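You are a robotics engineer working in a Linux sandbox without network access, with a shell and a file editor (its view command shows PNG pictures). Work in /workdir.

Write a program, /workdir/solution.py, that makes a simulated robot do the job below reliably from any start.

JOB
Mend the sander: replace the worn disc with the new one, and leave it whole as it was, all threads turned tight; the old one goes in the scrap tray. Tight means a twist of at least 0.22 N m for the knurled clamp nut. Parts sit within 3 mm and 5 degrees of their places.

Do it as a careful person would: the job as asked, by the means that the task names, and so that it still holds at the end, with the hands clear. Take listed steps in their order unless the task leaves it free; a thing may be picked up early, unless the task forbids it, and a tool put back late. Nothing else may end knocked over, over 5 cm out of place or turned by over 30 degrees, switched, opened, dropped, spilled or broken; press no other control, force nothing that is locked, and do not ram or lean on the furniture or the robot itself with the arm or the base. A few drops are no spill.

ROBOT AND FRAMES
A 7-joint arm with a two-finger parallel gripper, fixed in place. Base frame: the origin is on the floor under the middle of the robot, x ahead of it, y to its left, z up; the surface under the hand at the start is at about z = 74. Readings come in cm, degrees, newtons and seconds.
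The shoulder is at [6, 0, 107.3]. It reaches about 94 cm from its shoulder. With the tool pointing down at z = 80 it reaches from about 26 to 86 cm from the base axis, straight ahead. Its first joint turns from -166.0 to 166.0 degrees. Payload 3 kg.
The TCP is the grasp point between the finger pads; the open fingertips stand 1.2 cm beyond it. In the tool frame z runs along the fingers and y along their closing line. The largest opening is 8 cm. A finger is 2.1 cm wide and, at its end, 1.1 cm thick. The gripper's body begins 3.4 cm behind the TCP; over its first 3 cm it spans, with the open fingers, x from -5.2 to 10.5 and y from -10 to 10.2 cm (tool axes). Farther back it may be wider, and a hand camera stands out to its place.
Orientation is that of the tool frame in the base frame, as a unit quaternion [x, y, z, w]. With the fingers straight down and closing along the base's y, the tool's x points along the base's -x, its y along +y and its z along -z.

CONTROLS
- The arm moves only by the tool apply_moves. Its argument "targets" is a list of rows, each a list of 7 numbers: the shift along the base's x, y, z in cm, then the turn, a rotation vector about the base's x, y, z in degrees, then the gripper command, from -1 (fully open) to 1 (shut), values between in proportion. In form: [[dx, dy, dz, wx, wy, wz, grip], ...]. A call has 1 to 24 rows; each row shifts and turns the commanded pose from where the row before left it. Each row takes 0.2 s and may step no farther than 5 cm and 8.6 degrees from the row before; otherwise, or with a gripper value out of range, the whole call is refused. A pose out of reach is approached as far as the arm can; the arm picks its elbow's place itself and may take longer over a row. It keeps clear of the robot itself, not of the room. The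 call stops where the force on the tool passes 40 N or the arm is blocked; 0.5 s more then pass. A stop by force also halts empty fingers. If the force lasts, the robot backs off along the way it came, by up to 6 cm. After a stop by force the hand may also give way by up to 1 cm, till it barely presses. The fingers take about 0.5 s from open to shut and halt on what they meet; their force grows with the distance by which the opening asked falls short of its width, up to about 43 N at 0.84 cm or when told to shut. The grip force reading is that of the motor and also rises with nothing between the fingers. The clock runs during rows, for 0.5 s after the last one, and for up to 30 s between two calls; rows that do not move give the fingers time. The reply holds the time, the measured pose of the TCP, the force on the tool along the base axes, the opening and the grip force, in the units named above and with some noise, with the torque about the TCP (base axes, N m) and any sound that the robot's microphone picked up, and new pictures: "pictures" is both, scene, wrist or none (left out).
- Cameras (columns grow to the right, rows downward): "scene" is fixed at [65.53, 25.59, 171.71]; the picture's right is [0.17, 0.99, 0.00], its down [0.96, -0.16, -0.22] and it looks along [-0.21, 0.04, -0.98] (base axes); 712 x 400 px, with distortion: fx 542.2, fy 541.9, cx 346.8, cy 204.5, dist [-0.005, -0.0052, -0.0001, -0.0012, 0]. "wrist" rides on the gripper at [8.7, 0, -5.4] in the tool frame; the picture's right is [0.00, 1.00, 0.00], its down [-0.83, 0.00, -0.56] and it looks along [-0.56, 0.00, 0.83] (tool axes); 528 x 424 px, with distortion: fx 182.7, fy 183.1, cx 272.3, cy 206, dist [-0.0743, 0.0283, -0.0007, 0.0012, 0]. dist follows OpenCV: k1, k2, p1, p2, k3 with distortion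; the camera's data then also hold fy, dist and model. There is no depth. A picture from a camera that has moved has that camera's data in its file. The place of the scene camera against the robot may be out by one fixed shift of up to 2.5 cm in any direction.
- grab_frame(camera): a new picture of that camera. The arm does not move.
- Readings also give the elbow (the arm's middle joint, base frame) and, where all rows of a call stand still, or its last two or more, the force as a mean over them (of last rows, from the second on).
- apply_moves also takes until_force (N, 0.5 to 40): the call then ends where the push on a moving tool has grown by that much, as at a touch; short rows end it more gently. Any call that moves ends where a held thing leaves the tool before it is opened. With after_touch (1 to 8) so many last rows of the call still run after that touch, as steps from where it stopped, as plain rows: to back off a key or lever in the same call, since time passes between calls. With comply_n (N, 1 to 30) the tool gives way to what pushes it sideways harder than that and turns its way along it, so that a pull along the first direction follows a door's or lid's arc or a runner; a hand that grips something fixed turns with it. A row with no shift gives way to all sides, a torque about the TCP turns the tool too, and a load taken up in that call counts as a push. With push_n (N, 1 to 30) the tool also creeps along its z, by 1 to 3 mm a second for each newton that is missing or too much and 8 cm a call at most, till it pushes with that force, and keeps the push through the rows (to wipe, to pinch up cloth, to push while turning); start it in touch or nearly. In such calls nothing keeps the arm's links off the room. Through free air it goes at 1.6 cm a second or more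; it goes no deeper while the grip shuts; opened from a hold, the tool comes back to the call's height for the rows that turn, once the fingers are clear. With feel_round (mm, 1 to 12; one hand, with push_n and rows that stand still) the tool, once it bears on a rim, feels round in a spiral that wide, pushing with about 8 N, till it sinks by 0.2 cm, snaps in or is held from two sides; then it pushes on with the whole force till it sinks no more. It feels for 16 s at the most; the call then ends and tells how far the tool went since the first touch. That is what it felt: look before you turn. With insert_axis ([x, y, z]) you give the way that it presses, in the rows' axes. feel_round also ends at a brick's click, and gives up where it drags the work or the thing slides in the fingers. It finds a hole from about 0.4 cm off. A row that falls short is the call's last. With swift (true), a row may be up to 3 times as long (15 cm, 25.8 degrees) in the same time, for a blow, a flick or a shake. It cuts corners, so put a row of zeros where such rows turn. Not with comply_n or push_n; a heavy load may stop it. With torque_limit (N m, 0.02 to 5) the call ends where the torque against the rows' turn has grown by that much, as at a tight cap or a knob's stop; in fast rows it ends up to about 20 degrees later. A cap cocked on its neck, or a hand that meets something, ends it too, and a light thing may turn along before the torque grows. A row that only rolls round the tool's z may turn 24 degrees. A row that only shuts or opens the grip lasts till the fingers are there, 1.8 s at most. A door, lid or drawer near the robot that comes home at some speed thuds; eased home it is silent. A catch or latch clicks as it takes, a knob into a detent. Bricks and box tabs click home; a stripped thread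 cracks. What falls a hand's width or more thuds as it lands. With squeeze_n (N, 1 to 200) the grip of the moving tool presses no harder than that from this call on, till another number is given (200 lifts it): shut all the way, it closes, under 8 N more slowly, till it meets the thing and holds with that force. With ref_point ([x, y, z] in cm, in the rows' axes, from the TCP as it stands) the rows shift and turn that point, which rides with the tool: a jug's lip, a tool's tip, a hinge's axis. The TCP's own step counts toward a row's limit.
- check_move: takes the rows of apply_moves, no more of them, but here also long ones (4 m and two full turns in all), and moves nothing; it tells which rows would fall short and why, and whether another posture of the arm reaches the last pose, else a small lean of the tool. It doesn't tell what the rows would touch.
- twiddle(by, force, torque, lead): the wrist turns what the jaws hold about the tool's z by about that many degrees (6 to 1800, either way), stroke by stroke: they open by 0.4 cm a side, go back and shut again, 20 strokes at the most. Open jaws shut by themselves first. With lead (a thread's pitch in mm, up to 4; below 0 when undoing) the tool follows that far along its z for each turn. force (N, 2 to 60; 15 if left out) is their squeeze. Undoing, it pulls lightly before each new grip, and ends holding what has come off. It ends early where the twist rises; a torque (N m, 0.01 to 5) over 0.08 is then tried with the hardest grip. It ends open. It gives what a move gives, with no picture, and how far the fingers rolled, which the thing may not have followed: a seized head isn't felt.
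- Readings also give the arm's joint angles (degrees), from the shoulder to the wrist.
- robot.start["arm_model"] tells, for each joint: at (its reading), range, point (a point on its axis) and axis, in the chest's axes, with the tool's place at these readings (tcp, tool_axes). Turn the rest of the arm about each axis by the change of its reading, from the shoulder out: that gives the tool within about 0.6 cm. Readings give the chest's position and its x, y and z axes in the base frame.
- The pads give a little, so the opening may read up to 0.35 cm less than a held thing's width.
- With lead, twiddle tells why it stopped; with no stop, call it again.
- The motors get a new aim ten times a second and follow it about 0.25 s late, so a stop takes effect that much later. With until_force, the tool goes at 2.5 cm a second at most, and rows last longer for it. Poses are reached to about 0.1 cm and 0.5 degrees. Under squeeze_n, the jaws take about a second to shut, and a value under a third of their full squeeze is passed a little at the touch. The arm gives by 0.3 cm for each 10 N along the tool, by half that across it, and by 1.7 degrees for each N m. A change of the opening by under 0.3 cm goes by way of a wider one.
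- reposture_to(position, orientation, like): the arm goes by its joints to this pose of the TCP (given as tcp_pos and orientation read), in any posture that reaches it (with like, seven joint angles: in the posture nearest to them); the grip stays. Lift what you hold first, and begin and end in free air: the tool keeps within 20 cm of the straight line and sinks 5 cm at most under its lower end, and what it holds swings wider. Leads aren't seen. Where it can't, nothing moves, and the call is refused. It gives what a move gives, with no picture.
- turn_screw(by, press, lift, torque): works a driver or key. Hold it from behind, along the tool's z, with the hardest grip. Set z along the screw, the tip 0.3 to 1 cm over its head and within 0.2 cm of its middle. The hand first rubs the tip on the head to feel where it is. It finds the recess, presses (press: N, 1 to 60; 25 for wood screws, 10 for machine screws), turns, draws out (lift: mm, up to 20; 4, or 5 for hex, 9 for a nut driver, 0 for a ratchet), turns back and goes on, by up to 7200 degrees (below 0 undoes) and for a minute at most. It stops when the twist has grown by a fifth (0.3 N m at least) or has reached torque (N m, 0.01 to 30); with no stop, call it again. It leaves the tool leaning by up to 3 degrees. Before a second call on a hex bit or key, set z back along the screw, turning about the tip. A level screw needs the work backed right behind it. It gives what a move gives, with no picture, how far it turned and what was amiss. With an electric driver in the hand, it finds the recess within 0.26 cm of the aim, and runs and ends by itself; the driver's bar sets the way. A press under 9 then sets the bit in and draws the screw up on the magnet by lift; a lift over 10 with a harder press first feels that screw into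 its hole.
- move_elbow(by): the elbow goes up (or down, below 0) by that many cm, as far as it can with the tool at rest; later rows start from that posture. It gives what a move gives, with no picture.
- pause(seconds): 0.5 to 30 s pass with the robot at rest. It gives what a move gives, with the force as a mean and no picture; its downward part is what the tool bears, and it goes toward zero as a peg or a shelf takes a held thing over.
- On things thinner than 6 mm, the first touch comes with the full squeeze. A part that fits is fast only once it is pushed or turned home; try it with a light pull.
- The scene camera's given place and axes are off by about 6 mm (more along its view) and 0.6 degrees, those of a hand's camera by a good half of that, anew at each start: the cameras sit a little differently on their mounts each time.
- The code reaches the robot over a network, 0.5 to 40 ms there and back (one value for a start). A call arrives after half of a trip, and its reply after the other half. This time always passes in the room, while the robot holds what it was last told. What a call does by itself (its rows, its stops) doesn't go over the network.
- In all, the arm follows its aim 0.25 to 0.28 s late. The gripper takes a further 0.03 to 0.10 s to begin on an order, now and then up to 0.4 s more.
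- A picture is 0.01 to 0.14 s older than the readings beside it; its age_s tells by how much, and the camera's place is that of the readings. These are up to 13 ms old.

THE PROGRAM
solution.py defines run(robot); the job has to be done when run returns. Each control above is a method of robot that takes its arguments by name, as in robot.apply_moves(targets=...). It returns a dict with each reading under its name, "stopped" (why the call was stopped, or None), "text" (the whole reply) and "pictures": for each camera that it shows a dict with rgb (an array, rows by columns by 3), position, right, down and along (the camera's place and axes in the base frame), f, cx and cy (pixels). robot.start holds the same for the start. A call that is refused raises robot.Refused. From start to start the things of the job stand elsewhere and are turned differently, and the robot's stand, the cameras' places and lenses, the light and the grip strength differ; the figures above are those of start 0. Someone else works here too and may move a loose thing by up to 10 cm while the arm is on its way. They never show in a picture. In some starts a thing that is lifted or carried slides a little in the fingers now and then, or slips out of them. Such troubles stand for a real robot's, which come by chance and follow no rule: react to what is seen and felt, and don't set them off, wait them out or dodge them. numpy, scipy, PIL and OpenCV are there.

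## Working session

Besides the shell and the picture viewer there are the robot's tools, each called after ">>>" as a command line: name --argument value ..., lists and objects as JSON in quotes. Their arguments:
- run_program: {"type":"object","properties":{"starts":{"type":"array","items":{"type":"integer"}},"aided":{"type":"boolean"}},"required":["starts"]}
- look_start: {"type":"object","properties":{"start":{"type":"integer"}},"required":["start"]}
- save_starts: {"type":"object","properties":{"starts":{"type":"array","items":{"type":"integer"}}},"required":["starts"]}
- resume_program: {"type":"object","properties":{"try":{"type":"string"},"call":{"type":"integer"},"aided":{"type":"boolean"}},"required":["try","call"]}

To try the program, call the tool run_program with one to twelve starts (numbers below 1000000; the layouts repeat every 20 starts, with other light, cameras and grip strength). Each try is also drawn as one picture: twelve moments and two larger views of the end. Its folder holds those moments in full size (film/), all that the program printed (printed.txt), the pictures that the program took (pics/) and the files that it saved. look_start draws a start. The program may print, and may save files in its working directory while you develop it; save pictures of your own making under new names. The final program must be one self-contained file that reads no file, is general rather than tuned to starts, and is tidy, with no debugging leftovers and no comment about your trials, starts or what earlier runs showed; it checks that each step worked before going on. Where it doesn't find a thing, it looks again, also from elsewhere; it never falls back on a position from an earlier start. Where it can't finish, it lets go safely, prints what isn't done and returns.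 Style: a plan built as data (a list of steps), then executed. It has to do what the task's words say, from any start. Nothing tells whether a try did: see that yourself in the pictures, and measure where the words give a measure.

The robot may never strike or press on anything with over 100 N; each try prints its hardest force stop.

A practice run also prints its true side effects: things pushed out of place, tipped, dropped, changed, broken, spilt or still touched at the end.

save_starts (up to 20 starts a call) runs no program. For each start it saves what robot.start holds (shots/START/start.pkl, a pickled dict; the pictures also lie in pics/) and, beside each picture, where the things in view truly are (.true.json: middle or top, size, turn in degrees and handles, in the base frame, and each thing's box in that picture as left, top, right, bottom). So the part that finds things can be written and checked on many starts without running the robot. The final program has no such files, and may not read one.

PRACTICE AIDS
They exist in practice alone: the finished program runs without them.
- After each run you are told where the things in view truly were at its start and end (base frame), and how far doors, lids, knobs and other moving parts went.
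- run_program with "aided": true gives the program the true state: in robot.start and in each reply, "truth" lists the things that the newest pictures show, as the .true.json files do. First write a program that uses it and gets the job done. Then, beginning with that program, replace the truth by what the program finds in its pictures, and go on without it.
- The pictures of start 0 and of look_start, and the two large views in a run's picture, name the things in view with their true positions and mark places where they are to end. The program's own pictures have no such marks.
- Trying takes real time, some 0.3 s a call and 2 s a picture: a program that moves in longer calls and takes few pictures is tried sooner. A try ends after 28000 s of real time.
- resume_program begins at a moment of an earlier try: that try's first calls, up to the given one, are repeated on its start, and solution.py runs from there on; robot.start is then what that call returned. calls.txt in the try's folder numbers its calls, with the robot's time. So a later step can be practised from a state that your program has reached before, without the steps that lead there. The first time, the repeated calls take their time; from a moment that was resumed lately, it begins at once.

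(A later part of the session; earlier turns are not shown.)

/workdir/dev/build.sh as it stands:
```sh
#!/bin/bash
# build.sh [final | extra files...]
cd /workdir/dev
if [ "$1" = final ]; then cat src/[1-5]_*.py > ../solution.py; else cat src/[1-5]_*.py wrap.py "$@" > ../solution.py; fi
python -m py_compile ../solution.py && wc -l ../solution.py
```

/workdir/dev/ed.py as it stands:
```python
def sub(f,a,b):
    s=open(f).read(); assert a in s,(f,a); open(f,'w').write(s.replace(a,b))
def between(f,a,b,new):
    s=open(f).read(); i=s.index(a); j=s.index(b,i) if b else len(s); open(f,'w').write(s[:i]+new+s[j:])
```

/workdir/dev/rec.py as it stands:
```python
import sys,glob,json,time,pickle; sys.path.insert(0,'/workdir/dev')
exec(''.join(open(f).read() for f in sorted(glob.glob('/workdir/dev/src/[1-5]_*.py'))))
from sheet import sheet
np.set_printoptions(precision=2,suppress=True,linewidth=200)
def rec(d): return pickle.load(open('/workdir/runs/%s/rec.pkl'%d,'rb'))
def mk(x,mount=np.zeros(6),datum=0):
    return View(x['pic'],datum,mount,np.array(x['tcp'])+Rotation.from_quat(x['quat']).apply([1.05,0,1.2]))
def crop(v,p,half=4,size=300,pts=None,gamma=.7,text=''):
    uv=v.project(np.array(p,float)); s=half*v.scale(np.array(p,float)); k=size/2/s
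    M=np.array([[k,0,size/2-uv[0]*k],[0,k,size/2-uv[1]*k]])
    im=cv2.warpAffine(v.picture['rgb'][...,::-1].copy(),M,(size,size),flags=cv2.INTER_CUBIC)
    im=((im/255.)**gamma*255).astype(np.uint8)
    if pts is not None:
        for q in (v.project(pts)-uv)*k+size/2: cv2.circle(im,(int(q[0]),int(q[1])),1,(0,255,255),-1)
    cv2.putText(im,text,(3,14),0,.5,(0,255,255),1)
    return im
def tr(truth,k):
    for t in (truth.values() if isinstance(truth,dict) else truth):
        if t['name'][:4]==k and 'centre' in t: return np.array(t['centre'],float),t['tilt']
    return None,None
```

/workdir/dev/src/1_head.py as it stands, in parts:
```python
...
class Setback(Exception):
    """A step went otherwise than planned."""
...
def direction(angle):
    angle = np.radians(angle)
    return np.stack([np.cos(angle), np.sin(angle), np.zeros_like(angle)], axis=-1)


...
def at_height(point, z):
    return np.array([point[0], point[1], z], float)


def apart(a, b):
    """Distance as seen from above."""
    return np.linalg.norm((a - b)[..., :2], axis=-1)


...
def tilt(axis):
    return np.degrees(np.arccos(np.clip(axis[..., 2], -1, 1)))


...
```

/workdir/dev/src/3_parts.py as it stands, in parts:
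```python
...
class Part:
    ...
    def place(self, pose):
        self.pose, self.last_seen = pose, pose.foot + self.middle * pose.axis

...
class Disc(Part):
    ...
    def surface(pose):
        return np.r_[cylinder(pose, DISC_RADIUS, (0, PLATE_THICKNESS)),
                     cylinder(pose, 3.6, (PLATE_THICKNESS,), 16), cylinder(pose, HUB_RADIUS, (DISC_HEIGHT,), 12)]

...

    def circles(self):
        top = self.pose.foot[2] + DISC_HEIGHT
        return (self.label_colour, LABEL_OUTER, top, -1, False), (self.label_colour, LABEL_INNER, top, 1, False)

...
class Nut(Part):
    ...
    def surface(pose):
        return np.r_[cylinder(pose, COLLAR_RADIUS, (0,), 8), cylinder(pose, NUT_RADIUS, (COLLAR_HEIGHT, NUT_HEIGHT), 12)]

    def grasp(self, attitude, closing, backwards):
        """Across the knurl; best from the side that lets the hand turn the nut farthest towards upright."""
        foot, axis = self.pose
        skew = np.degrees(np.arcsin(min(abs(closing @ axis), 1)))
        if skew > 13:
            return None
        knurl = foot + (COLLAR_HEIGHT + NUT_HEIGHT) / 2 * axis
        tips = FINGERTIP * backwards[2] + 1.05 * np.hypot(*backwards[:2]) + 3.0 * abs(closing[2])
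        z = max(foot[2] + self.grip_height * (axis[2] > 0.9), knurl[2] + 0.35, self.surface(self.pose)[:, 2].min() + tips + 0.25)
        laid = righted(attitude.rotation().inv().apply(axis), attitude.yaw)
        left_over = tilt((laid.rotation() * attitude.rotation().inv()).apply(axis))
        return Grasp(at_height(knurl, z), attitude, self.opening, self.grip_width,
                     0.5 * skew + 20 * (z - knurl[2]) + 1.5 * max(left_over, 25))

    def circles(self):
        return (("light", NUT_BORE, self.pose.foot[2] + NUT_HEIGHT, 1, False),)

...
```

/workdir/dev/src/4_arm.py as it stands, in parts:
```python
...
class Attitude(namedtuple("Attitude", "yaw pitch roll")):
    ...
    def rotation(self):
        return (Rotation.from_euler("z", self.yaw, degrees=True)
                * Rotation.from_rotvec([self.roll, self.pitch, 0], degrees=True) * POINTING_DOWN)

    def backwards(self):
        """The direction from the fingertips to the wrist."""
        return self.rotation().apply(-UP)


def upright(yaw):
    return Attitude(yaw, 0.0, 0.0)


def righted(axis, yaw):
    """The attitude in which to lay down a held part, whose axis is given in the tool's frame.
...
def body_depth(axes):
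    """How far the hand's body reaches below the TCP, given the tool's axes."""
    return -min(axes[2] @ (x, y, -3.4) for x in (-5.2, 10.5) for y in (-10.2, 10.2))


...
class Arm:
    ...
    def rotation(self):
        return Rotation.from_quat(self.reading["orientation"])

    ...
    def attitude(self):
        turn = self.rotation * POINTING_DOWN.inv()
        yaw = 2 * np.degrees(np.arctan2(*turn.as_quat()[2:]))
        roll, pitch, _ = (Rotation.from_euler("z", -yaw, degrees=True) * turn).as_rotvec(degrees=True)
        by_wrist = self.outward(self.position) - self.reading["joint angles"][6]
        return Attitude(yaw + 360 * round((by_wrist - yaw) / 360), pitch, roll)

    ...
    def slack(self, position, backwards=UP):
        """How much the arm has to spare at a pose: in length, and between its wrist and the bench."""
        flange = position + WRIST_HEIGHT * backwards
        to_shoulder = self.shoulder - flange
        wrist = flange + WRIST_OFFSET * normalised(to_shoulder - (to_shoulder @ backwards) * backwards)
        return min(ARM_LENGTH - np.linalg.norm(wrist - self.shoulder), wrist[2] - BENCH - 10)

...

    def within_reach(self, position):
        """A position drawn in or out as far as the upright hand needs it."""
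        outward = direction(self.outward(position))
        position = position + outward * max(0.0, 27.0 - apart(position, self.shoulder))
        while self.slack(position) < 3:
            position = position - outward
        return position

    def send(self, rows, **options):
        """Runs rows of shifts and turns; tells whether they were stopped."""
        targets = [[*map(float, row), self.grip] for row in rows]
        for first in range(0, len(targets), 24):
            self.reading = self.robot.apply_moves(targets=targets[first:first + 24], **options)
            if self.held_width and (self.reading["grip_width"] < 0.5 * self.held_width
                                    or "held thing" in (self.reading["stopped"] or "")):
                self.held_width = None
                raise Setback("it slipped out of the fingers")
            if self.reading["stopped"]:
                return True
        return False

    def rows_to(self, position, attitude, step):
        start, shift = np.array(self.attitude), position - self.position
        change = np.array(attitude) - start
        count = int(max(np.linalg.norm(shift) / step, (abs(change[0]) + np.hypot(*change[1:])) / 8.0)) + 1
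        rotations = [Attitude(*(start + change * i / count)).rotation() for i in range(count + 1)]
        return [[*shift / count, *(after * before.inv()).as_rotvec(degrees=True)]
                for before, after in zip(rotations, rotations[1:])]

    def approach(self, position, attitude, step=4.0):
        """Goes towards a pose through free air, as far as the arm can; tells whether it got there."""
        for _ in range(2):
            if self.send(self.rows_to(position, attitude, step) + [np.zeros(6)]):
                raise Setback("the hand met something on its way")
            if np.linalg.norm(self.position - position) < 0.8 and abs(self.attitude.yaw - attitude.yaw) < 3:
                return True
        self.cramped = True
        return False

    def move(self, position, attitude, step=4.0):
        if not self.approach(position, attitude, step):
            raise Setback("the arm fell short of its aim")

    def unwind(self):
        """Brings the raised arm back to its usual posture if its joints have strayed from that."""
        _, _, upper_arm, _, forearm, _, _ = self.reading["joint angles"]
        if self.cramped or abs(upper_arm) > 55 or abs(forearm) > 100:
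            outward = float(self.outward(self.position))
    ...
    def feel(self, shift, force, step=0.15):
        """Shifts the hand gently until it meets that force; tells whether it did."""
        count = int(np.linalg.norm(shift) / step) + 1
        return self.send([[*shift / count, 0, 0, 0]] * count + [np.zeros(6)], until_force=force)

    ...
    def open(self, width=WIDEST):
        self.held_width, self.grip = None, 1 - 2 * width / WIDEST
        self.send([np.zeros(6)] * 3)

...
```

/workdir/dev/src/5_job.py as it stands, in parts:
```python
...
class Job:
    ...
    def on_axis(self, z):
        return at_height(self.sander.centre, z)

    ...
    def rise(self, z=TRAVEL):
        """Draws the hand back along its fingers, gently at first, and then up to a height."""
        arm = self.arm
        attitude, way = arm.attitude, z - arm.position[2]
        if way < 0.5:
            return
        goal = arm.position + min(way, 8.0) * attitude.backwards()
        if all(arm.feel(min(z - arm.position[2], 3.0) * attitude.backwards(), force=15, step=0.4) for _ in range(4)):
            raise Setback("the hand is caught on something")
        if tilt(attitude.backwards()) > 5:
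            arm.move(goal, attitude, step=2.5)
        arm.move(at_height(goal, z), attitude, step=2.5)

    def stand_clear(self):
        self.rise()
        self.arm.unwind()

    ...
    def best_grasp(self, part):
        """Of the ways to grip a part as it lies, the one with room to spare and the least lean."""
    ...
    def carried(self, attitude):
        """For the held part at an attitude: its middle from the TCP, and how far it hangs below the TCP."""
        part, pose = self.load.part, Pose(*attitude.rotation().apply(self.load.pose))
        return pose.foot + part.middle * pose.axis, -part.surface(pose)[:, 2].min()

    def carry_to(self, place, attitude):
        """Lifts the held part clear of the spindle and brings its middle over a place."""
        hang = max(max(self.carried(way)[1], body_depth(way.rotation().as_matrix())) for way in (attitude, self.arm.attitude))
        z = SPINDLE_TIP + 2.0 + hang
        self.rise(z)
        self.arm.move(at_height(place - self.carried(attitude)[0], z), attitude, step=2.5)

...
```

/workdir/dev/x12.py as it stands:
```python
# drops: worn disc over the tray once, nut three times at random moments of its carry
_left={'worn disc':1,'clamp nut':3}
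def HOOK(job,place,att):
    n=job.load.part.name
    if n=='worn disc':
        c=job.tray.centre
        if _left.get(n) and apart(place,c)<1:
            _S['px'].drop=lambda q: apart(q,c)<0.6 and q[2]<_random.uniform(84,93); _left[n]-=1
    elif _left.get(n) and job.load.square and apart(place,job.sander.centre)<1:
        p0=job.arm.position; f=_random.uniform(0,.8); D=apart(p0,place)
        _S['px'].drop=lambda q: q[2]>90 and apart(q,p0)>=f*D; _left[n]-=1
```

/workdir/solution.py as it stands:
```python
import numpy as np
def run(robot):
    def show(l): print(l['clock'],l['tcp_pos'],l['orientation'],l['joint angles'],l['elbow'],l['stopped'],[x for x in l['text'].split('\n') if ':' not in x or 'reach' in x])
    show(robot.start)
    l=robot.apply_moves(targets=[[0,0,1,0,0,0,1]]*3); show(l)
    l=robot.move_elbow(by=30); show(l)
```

```bash
cd /workdir/dev/src; python - <<'EOF'
exec(open('../ed.py').read())
between('4_arm.py','    def approach(self','    def move(self','''    def approach(self, position, attitude, step=4.0):
        """Goes towards a pose through free air, as far as the arm can; tells whether it got there.

        A leaning hand is set upright for a wide turn, lest its wrist swing out of reach.
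        """
        ends, poses = (self.attitude, attitude), [(position, attitude)] * 2
        if abs(ends[1].yaw - ends[0].yaw) > 30 and any(tilt(end.backwards()) > 5 for end in ends):
            halfway = self.within_reach((self.position + position) / 2)
            poses = [(halfway, upright(end.yaw)) for end in ends] + poses
        for pose in poses:
            if self.send(self.rows_to(*pose, step) + [np.zeros(6)]):
                raise Setback("the hand met something on its way")
            if np.linalg.norm(self.position - position) < 0.8 and np.allclose(self.attitude, attitude, rtol=0, atol=3):
                return True
        self.cramped = True
        return False

''')
between('4_arm.py','    def within_reach','    def send','''    def within_reach(self, position, backwards=UP):
        """A position above the work, drawn in or out as far as the arm needs it."""
        outward = direction(self.outward(position))
        position = position + outward * max(0.0, 27.0 - apart(position, self.shoulder))
        while self.slack(position, backwards) < 3 and apart(position, self.shoulder) > 40:
            position = position - outward
        return position

''')
between('5_job.py','        goal = arm.position + min(way, 8.0)','    def stand_clear','''        backwards = attitude.backwards()
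        goal = arm.position + min(way, 8.0) * backwards
        if all(arm.feel(min(z - arm.position[2], 3.0) * backwards, force=15, step=0.4) for _ in range(4)):
            raise Setback("the hand is caught on something")
        if tilt(backwards) > 5:
            arm.approach(goal, attitude, step=2.5)
        arm.move(arm.within_reach(at_height(goal, z), backwards), attitude, step=2.5)

''')
sub('5_job.py','''        hang = max(max(self.carried(way)[1], body_depth(way.rotation().as_matrix())) for way in (attitude, self.arm.attitude))
''','''        hang = max(max(self.carried(way)[1], body_depth(way.rotation().as_matrix()))
                   for way in (self.arm.attitude, upright(0), attitude))
''')
between('3_parts.py','        """Across the knurl; best','    def circles(self):\n        return (("light"','''        """Across the knurl, best from the side that lets the hand right it; as a last resort, by its faces."""
        foot, axis = self.pose
        skew = np.degrees(np.arcsin(min(abs(closing @ axis), 1)))
        if 13 < skew < 77:
            return None
        knurl = foot + (COLLAR_HEIGHT + NUT_HEIGHT) / 2 * axis
        tips = FINGERTIP * backwards[2] + 1.05 * np.hypot(*backwards[:2]) + 3.0 * abs(closing[2])
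        z = max(foot[2] + self.grip_height * (axis[2] > 0.9), knurl[2] + 0.35, self.surface(self.pose)[:, 2].min() + tips + 0.25)
        if skew >= 77:
            return Grasp(at_height(foot + self.middle * axis, z), attitude, 4.0, NUT_HEIGHT, 200 - skew + 20 * (z - knurl[2]))
        laid = righted(attitude.rotation().inv().apply(axis), attitude.yaw)
        left_over = tilt((laid.rotation() * attitude.rotation().inv()).apply(axis))
        return Grasp(at_height(knurl, z), attitude, self.opening, self.grip_width,
                     0.5 * skew + 20 * (z - knurl[2]) + 1.5 * max(left_over, 25))

''')
EOF
cd /workdir; cat > dev/t8.py <<'EOF'
exec(open('/workdir/dev/rec.py').read())
from multiprocessing import Pool
class Rb: start={'chest position':[0,0,107.3]}
def work(a):
    (u,v),t,az=a
    job=Job(Rb()); c=np.array([52.3,43.1,0]); job.sander=Fixture(c,315.); job.tray=Fixture(c+np.array([13.45,-14.85,74]),135.)
    job.new.place(Pose(job.on_axis(SEAT),UP))
    p=c+u*direction(np.array(315.))+v*direction(np.array(45.))
    onbase=max(abs(u),abs(v))<7; fl=BASE_TOP if onbase else BENCH
    axis={0:UP,180:-UP,90:direction(np.array(315.+az))}[t]
    m=at_height(p,fl+(1.65 if t==90 else .9)); job.nut.place(Pose(m-.9*axis,axis))
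    try: g=job.best_grasp(job.nut); return 'f' if g.width<2 else 'k' if g.position[2]-m[2]<1.2 else 'h'
    except Impasse: return '-'
if __name__=='__main__':
    spots=[(-6.1,0),(-5.5,5.5),(-8.7,0),(-8.7,5),(-9.6,5.9),(-11,0),(0,8.7),(0,6.1),(5,8.7),(0,11),(0,-8.7),(-5,-8.7),(0,-11),(5.5,5.5),(9.5,4),(9.5,0),(10,-6),(20,0),(15,5),(20,12.5)]
    kinds=[(0,0),(180,0)]+[(90,a) for a in range(0,180,30)]
    with Pool(2) as P:
        for s in spots: print(s,' '.join(P.map(work,[(s,*k) for k in kinds])),flush=True)
EOF
time OMP_NUM_THREADS=1 python dev/t8.py
```

```text
(-6.1, 0) - - - - - - - -
(-5.5, 5.5) - - - - - - - -
(-8.7, 0) k k k k - f f -
(-8.7, 5) k k k - - f - -
(-9.6, 5.9) k k k h - f - -
(-11, 0) k k k k h f h k
(0, 8.7) - - - - - - - -
(0, 6.1) - - - - - - - -
(5, 8.7) k k f - - k - -
(0, 11) k k f - k k - f
(0, -8.7) - - - - - - - -
(-5, -8.7) k h - k k - f f
(0, -11) k k f f k - k f
(5.5, 5.5) - - - - - - - -
(9.5, 4) - - - - - - - -
(9.5, 0) - - - - - - - -
(10, -6) - - - - - - - -
(20, 0) h h h h h h h h
(15, 5) - - - - - - - -
(20, 12.5) - - - - - - - -
real	1m56.375s
user	3m40.920s
sys	0m0.351s
```

```bash
cd /workdir/dev/src; python - <<'EOF'
exec(open('../ed.py').read())
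between('3_parts.py','        """Across the knurl, best','    def circles(self):\n        return (("light"','''        """Across the knurl, best from the side that lets the hand turn the nut farthest towards upright.

        The last resort is to close on it askew, which turns it square to the fingers one way or the other.
        """
        foot, axis = self.pose
        skew = np.degrees(np.arcsin(min(abs(closing @ axis), 1)))
        knurl = foot + (COLLAR_HEIGHT + NUT_HEIGHT) / 2 * axis
        tips = FINGERTIP * backwards[2] + 1.05 * np.hypot(*backwards[:2]) + 3.0 * abs(closing[2])
        z = max(foot[2] + self.grip_height * (axis[2] > 0.9), knurl[2] + 0.35, self.surface(self.pose)[:, 2].min() + tips + 0.25)
        if skew > 13:
            width, misfit = self.grip_width if skew < 45 else NUT_HEIGHT, 300 + min(skew, 90 - skew)
        else:
            laid = righted(attitude.rotation().inv().apply(axis), attitude.yaw)
            left_over = tilt((laid.rotation() * attitude.rotation().inv()).apply(axis))
            width, misfit = self.grip_width, 0.5 * skew + 1.5 * max(left_over, 25)
        return Grasp(at_height(knurl, z), attitude, self.opening, width, misfit + 20 * (z - knurl[2]))

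''')
EOF
cd /workdir; sed -i "s/return 'f' if g.width<2 else 'k' if g.position\[2\]-m\[2\]<1.2 else 'h'/return '%s%.1f'%('f' if g.width<2 else 'k' if g.misfit<300 else 's',g.position[2]-m[2])/; s/return '-'/return '  - '/" dev/t8.py; time OMP_NUM_THREADS=1 python dev/t8.py
```

```text
(-6.1, 0)   -    -    -    -    -    -    -    - 
(-5.5, 5.5)   -    -    -    -    -    -    -    - 
(-8.7, 0) k0.8 k0.9 k0.3 k0.3 f0.3 f0.3 f0.3 s0.3
(-8.7, 5) k0.8 k0.9 k0.3 s0.3 f0.3 f0.3 f0.3 s0.3
(-9.6, 5.9) k0.9 k0.9 k0.3 k1.4 f0.3 f0.3 f0.3 s0.3
(-11, 0) k0.7 k0.9 k0.3 k0.3 k1.4 f0.3 k1.4 k0.6
(0, 8.7)   -    -    -    -    -    -    -    - 
(0, 6.1)   -    -    -    -    -    -    -    - 
(5, 8.7) k1.1 k1.1 f0.4 f0.4 s0.4 k0.4 s0.4 f0.4
(0, 11) k0.7 k1.1 f0.3 f0.3 k0.4 k0.3 s0.3 f0.3
(0, -8.7)   -    -    -    -    -    -    -    - 
(-5, -8.7) k1.1 k1.3 s0.3 k0.3 k0.3 f0.3 f0.3 f0.3
(0, -11) k0.7 k0.9 f0.3 f0.5 k0.9 s0.5 k0.5 f0.5
(5.5, 5.5)   -    -    -    -    -    -    -    - 
(9.5, 4)   -    -    -    -    -    -    -    - 
(9.5, 0)   -    -    -    -    -    -    -    - 
(10, -6)   -    -    -    -    -    -    -    - 
(20, 0) k2.0 k2.0 k1.2 k1.2 k1.2 k1.2 k1.2 k1.2
(15, 5)   -    -    -    -    -    -    -    - 
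(20, 12.5)   -    -    -    -    -    -    -    - 
real	5m24.793s
user	10m31.622s
sys	0m0.333s
```

```bash
cd /workdir; sed -i "s/_left={'worn disc':1,'clamp nut':3}/_left={'worn disc':0,'clamp nut':4}/; s/f=_random.uniform(0,.8)/f=_random.uniform(0.3,.9)/" dev/x12.py; dev/build.sh x12.py
```

```text
1378 ../solution.py
```

>>> run_program --starts '[58,49,55,50,47,52,43,56]' --aided true

```text
start 58: the program ran to its end; ended at 1767 s after 747 calls; force stops 0; side effects: none; picture: runs/042_start58/film.png
truly, at the start (base frame, cm): new disc middle [48.1, 60.1, 75.4], turned 55.0 degrees; knurled clamp nut middle [55.9, 43.1, 87.1], turned -45.0 degrees; worn disc middle [55.9, 43.1, 84.8], turned -45.0 degrees; scrap tray top [69.3, 28.3, 74.4], turned -45.0 degrees
truly, at the end (base frame, cm): new disc middle [55.9, 43.2, 84.8], turned 57.0 degrees; knurled clamp nut middle [48.9, 43.4, 76.7], turned 176.0 degrees; worn disc middle [69.6, 27.9, 75.8], turned -87.0 degrees; scrap tray top [69.3, 28.3, 74.4], turned -45.0 degrees; scrap tray middle [69.3, 28.3, 77.0], turned -45.0 degrees; yellow plug middle [96.5, 3.2, 74.7], turned 44.0 degrees; red plug middle [93.7, -3.8, 74.7], turned 44.0 degrees; blue plug middle [87.3, -7.4, 74.7], turned 44.0 degrees
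While trying to screw the clamp nut on: the clamp nut is not where it was.
While trying to screw the clamp nut on: it slipped out of the fingers.
While trying to screw the clamp nut on: it slipped out of the fingers.
While trying to screw the clamp nut on: it slipped out of the fingers.
While trying to screw the clamp nut on: the clamp nut is not to be seen.
While trying to screw the clamp nut on: the clamp nut is not to be seen.
Not done: screw the clamp nut on; tighten the clamp nut; take the hand away and look the sander over.

start 49: the program ran to its end; ended at 1081 s after 520 calls; force stops 0; side effects: head nut was dropped, not set down; picture: runs/042_start49/film.png
truly, at the start (base frame, cm): new disc middle [38.8, 53.9, 75.4], turned 169.0 degrees; knurled clamp nut middle [45.2, 39.6, 87.1], turned -45.0 degrees; worn disc middle [45.2, 39.6, 84.8], turned -45.0 degrees; scrap tray top [58.7, 24.8, 74.4], turned -45.0 degrees; scrap tray middle [58.7, 24.8, 77.0], turned -45.0 degrees
truly, at the end (base frame, cm): new disc middle [45.2, 39.7, 84.8], turned 169.0 degrees; knurled clamp nut middle [45.2, 39.6, 87.1], turned 140.0 degrees; worn disc middle [59.0, 24.5, 75.8], turned -92.0 degrees; scrap tray top [58.7, 24.8, 74.4], turned -45.0 degrees; scrap tray middle [58.7, 24.8, 77.0], turned -45.0 degrees
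While trying to screw the clamp nut on: it slipped out of the fingers.
While trying to screw the clamp nut on: it slipped out of the fingers.
While trying to screw the clamp nut on: it slipped out of the fingers.
While trying to screw the clamp nut on: it slipped out of the fingers.
Done: the new disc is on, the nut is tight and the worn disc is in the scrap tray.

start 55: the program ran to its end; ended at 1717 s after 772 calls; force stops 0; side effects: head nut was dropped, not set down; picture: runs/042_start55/film.png
truly, at the start (base frame, cm): new disc middle [37.5, -4.9, 75.4], turned 76.0 degrees; knurled clamp nut middle [50.0, -9.0, 87.1], turned -90.0 degrees; worn disc middle [50.0, -9.0, 84.8], turned -90.0 degrees; scrap tray top [49.0, -29.0, 74.4], turned -90.0 degrees
truly, at the end (base frame, cm): new disc middle [50.0, -9.0, 84.8], turned 79.0 degrees; knurled clamp nut middle [50.0, -9.0, 87.1], turned -57.0 degrees; worn disc middle [49.3, -30.2, 75.8], turned -102.0 degrees; scrap tray top [49.0, -29.9, 74.4], turned -91.0 degrees; scrap tray middle [49.0, -29.9, 77.0], turned -91.0 degrees
While trying to put the worn disc into the scrap tray: it slipped out of the fingers.
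While trying to screw the clamp nut on: it slipped out of the fingers.
While trying to screw the clamp nut on: it slipped out of the fingers.
While trying to screw the clamp nut on: it slipped out of the fingers.
While trying to screw the clamp nut on: it slipped out of the fingers.
Done: the new disc is on, the nut is tight and the worn disc is in the scrap tray.

start 50: the program ran to its end; ended at 842 s after 389 calls; force stops 0; side effects: none; picture: runs/042_start50/film.png
truly, at the start (base frame, cm): new disc middle [35.7, 60.5, 75.4], turned 157.0 degrees; knurled clamp nut middle [45.3, 46.7, 87.1], turned -45.0 degrees; worn disc middle [45.3, 46.7, 84.8], turned -45.0 degrees; scrap tray top [58.7, 31.8, 74.4], turned -45.0 degrees; scrap tray middle [58.7, 31.8, 77.0], turned -45.0 degrees
truly, at the end (base frame, cm): new disc middle [45.2, 46.7, 84.8], turned 156.0 degrees; knurled clamp nut middle [49.8, 54.1, 74.9], turned -128.0 degrees; worn disc middle [58.6, 31.9, 75.8], turned -95.0 degrees; scrap tray top [58.7, 31.8, 74.4], turned -45.0 degrees; scrap tray middle [58.7, 31.8, 77.0], turned -45.0 degrees
While trying to screw the clamp nut on: it slipped out of the fingers.
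While trying to screw the clamp nut on: it slipped out of the fingers.
While trying to screw the clamp nut on: the clamp nut is not where it was.
While trying to screw the clamp nut on: it slipped out of the fingers.
While trying to screw the clamp nut on: the clamp nut lies so that the hand cannot grip it.
While trying to screw the clamp nut on: the clamp nut lies so that the hand cannot grip it.
Not done: screw the clamp nut on; tighten the clamp nut; take the hand away and look the sander over.

start 47: the program ran to its end; ended at 2087 s after 906 calls; force stops 1, the hardest at 40 N; side effects: none; picture: runs/042_start47/film.png
truly, at the start (base frame, cm): new disc middle [41.6, 59.4, 75.4], turned -2.0 degrees; knurled clamp nut middle [48.8, 43.1, 87.1], turned -45.0 degrees; worn disc middle [48.8, 43.1, 84.8], turned -45.0 degrees; scrap tray top [62.2, 28.3, 74.4], turned -45.0 degrees
truly, at the end (base frame, cm): new disc middle [48.8, 43.1, 84.8], turned 2.0 degrees; knurled clamp nut middle [42.9, 46.8, 75.9], turned 30.0 degrees; worn disc middle [62.2, 28.1, 75.8], turned -91.0 degrees; scrap tray top [62.2, 28.3, 74.4], turned -45.0 degrees; scrap tray middle [62.2, 28.3, 77.0], turned -45.0 degrees; yellow plug middle [89.4, 3.2, 74.7], turned 44.0 degrees; red plug middle [86.6, -3.9, 74.7], turned 44.0 degrees; blue plug middle [80.2, -7.4, 74.7], turned 44.0 degrees
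While trying to fit the new disc: the fingers did not close on it squarely.
While trying to screw the clamp nut on: it slipped out of the fingers.
While trying to screw the clamp nut on: the fingers did not close on it squarely.
While trying to screw the clamp nut on: the fingers did not close on it squarely.
While trying to screw the clamp nut on: the fingers did not close on it squarely.
While trying to screw the clamp nut on: the fingers did not close on it squarely.
While trying to screw the clamp nut on: it slipped out of the fingers.
While trying to screw the clamp nut on: the clamp nut is not to be seen.
While trying to screw the clamp nut on: the clamp nut is not to be seen.
Not done: screw the clamp nut on; tighten the clamp nut; take the hand away and look the sander over.

start 52: the program ran to its end; ended at 1021 s after 455 calls; force stops 0; side effects: head nut was dropped, not set down; picture: runs/042_start52/film.png
truly, at the start (base frame, cm): new disc middle [22.7, 42.0, 75.4], turned -105.0 degrees; knurled clamp nut middle [45.2, 32.5, 87.1], turned -45.0 degrees; worn disc middle [45.2, 32.5, 84.8], turned -45.0 degrees; scrap tray top [58.7, 17.7, 74.4], turned -45.0 degrees
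truly, at the end (base frame, cm): new disc middle [45.2, 32.6, 84.8], turned -107.0 degrees; knurled clamp nut middle [47.3, 39.3, 75.9], turned 131.0 degrees; worn disc middle [58.7, 17.3, 75.8], turned -87.0 degrees; scrap tray top [58.7, 17.7, 74.4], turned -45.0 degrees; scrap tray middle [58.7, 17.7, 77.0], turned -45.0 degrees
While trying to fit the new disc: the new disc is not where it was.
While trying to screw the clamp nut on: it slipped out of the fingers.
While trying to screw the clamp nut on: it slipped out of the fingers.
While trying to screw the clamp nut on: it slipped out of the fingers.
While trying to screw the clamp nut on: the clamp nut lies so that the hand cannot grip it.
While trying to screw the clamp nut on: the clamp nut lies so that the hand cannot grip it.
While trying to screw the clamp nut on: the clamp nut lies so that the hand cannot grip it.
Not done: screw the clamp nut on; tighten the clamp nut; take the hand away and look the sander over.

start 43: the program ran to its end; ended at 1551 s after 741 calls; force stops 0; side effects: head nut was dropped, not set down; picture: runs/042_start43/film.png
truly, at the start (base frame, cm): new disc middle [38.6, 40.4, 75.4], turned 37.0 degrees; knurled clamp nut middle [48.8, 29.0, 87.1], turned -45.0 degrees; worn disc middle [48.8, 29.0, 84.8], turned -45.0 degrees; scrap tray top [62.2, 14.2, 74.4], turned -45.0 degrees; scrap tray middle [62.2, 14.2, 77.0], turned -45.0 degrees
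truly, at the end (base frame, cm): new disc middle [48.8, 29.0, 84.8], turned 39.0 degrees; knurled clamp nut middle [48.8, 29.0, 87.1], turned -100.0 degrees; worn disc middle [62.6, 13.6, 75.8], turned -79.0 degrees; scrap tray top [62.2, 14.2, 74.4], turned -45.0 degrees; scrap tray middle [62.2, 14.2, 77.0], turned -45.0 degrees
While trying to screw the clamp nut on: it slipped out of the fingers.
While trying to screw the clamp nut on: it slipped out of the fingers.
While trying to screw the clamp nut on: it slipped out of the fingers.
While trying to screw the clamp nut on: it slipped out of the fingers.
Done: the new disc is on, the nut is tight and the worn disc is in the scrap tray.

start 56: the program ran to its end; ended at 1624 s after 744 calls; force stops 0; side effects: none; picture: runs/042_start56/film.png
truly, at the start (base frame, cm): new disc middle [53.8, 50.9, 75.4], turned -175.0 degrees; knurled clamp nut middle [52.3, 32.5, 87.1], turned -45.0 degrees; worn disc middle [52.3, 32.5, 84.8], turned -45.0 degrees; scrap tray top [65.8, 17.7, 74.4], turned -45.0 degrees; coarse disc pack middle [-0.4, 75.3, 74.7], turned -59.0 degrees
truly, at the end (base frame, cm): new disc middle [52.4, 32.5, 84.8], turned -172.0 degrees; knurled clamp nut middle [52.3, 32.5, 87.1], turned -8.0 degrees; worn disc middle [66.0, 17.5, 75.8], turned -81.0 degrees; scrap tray top [65.8, 17.7, 74.4], turned -45.0 degrees; scrap tray middle [65.8, 17.7, 77.0], turned -45.0 degrees
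While trying to fit the new disc: the new disc is not where it was.
While trying to screw the clamp nut on: it slipped out of the fingers.
While trying to screw the clamp nut on: it slipped out of the fingers.
While trying to screw the clamp nut on: it slipped out of the fingers.
While trying to screw the clamp nut on: it slipped out of the fingers.
Done: the new disc is on, the nut is tight and the worn disc is in the scrap tray.
```

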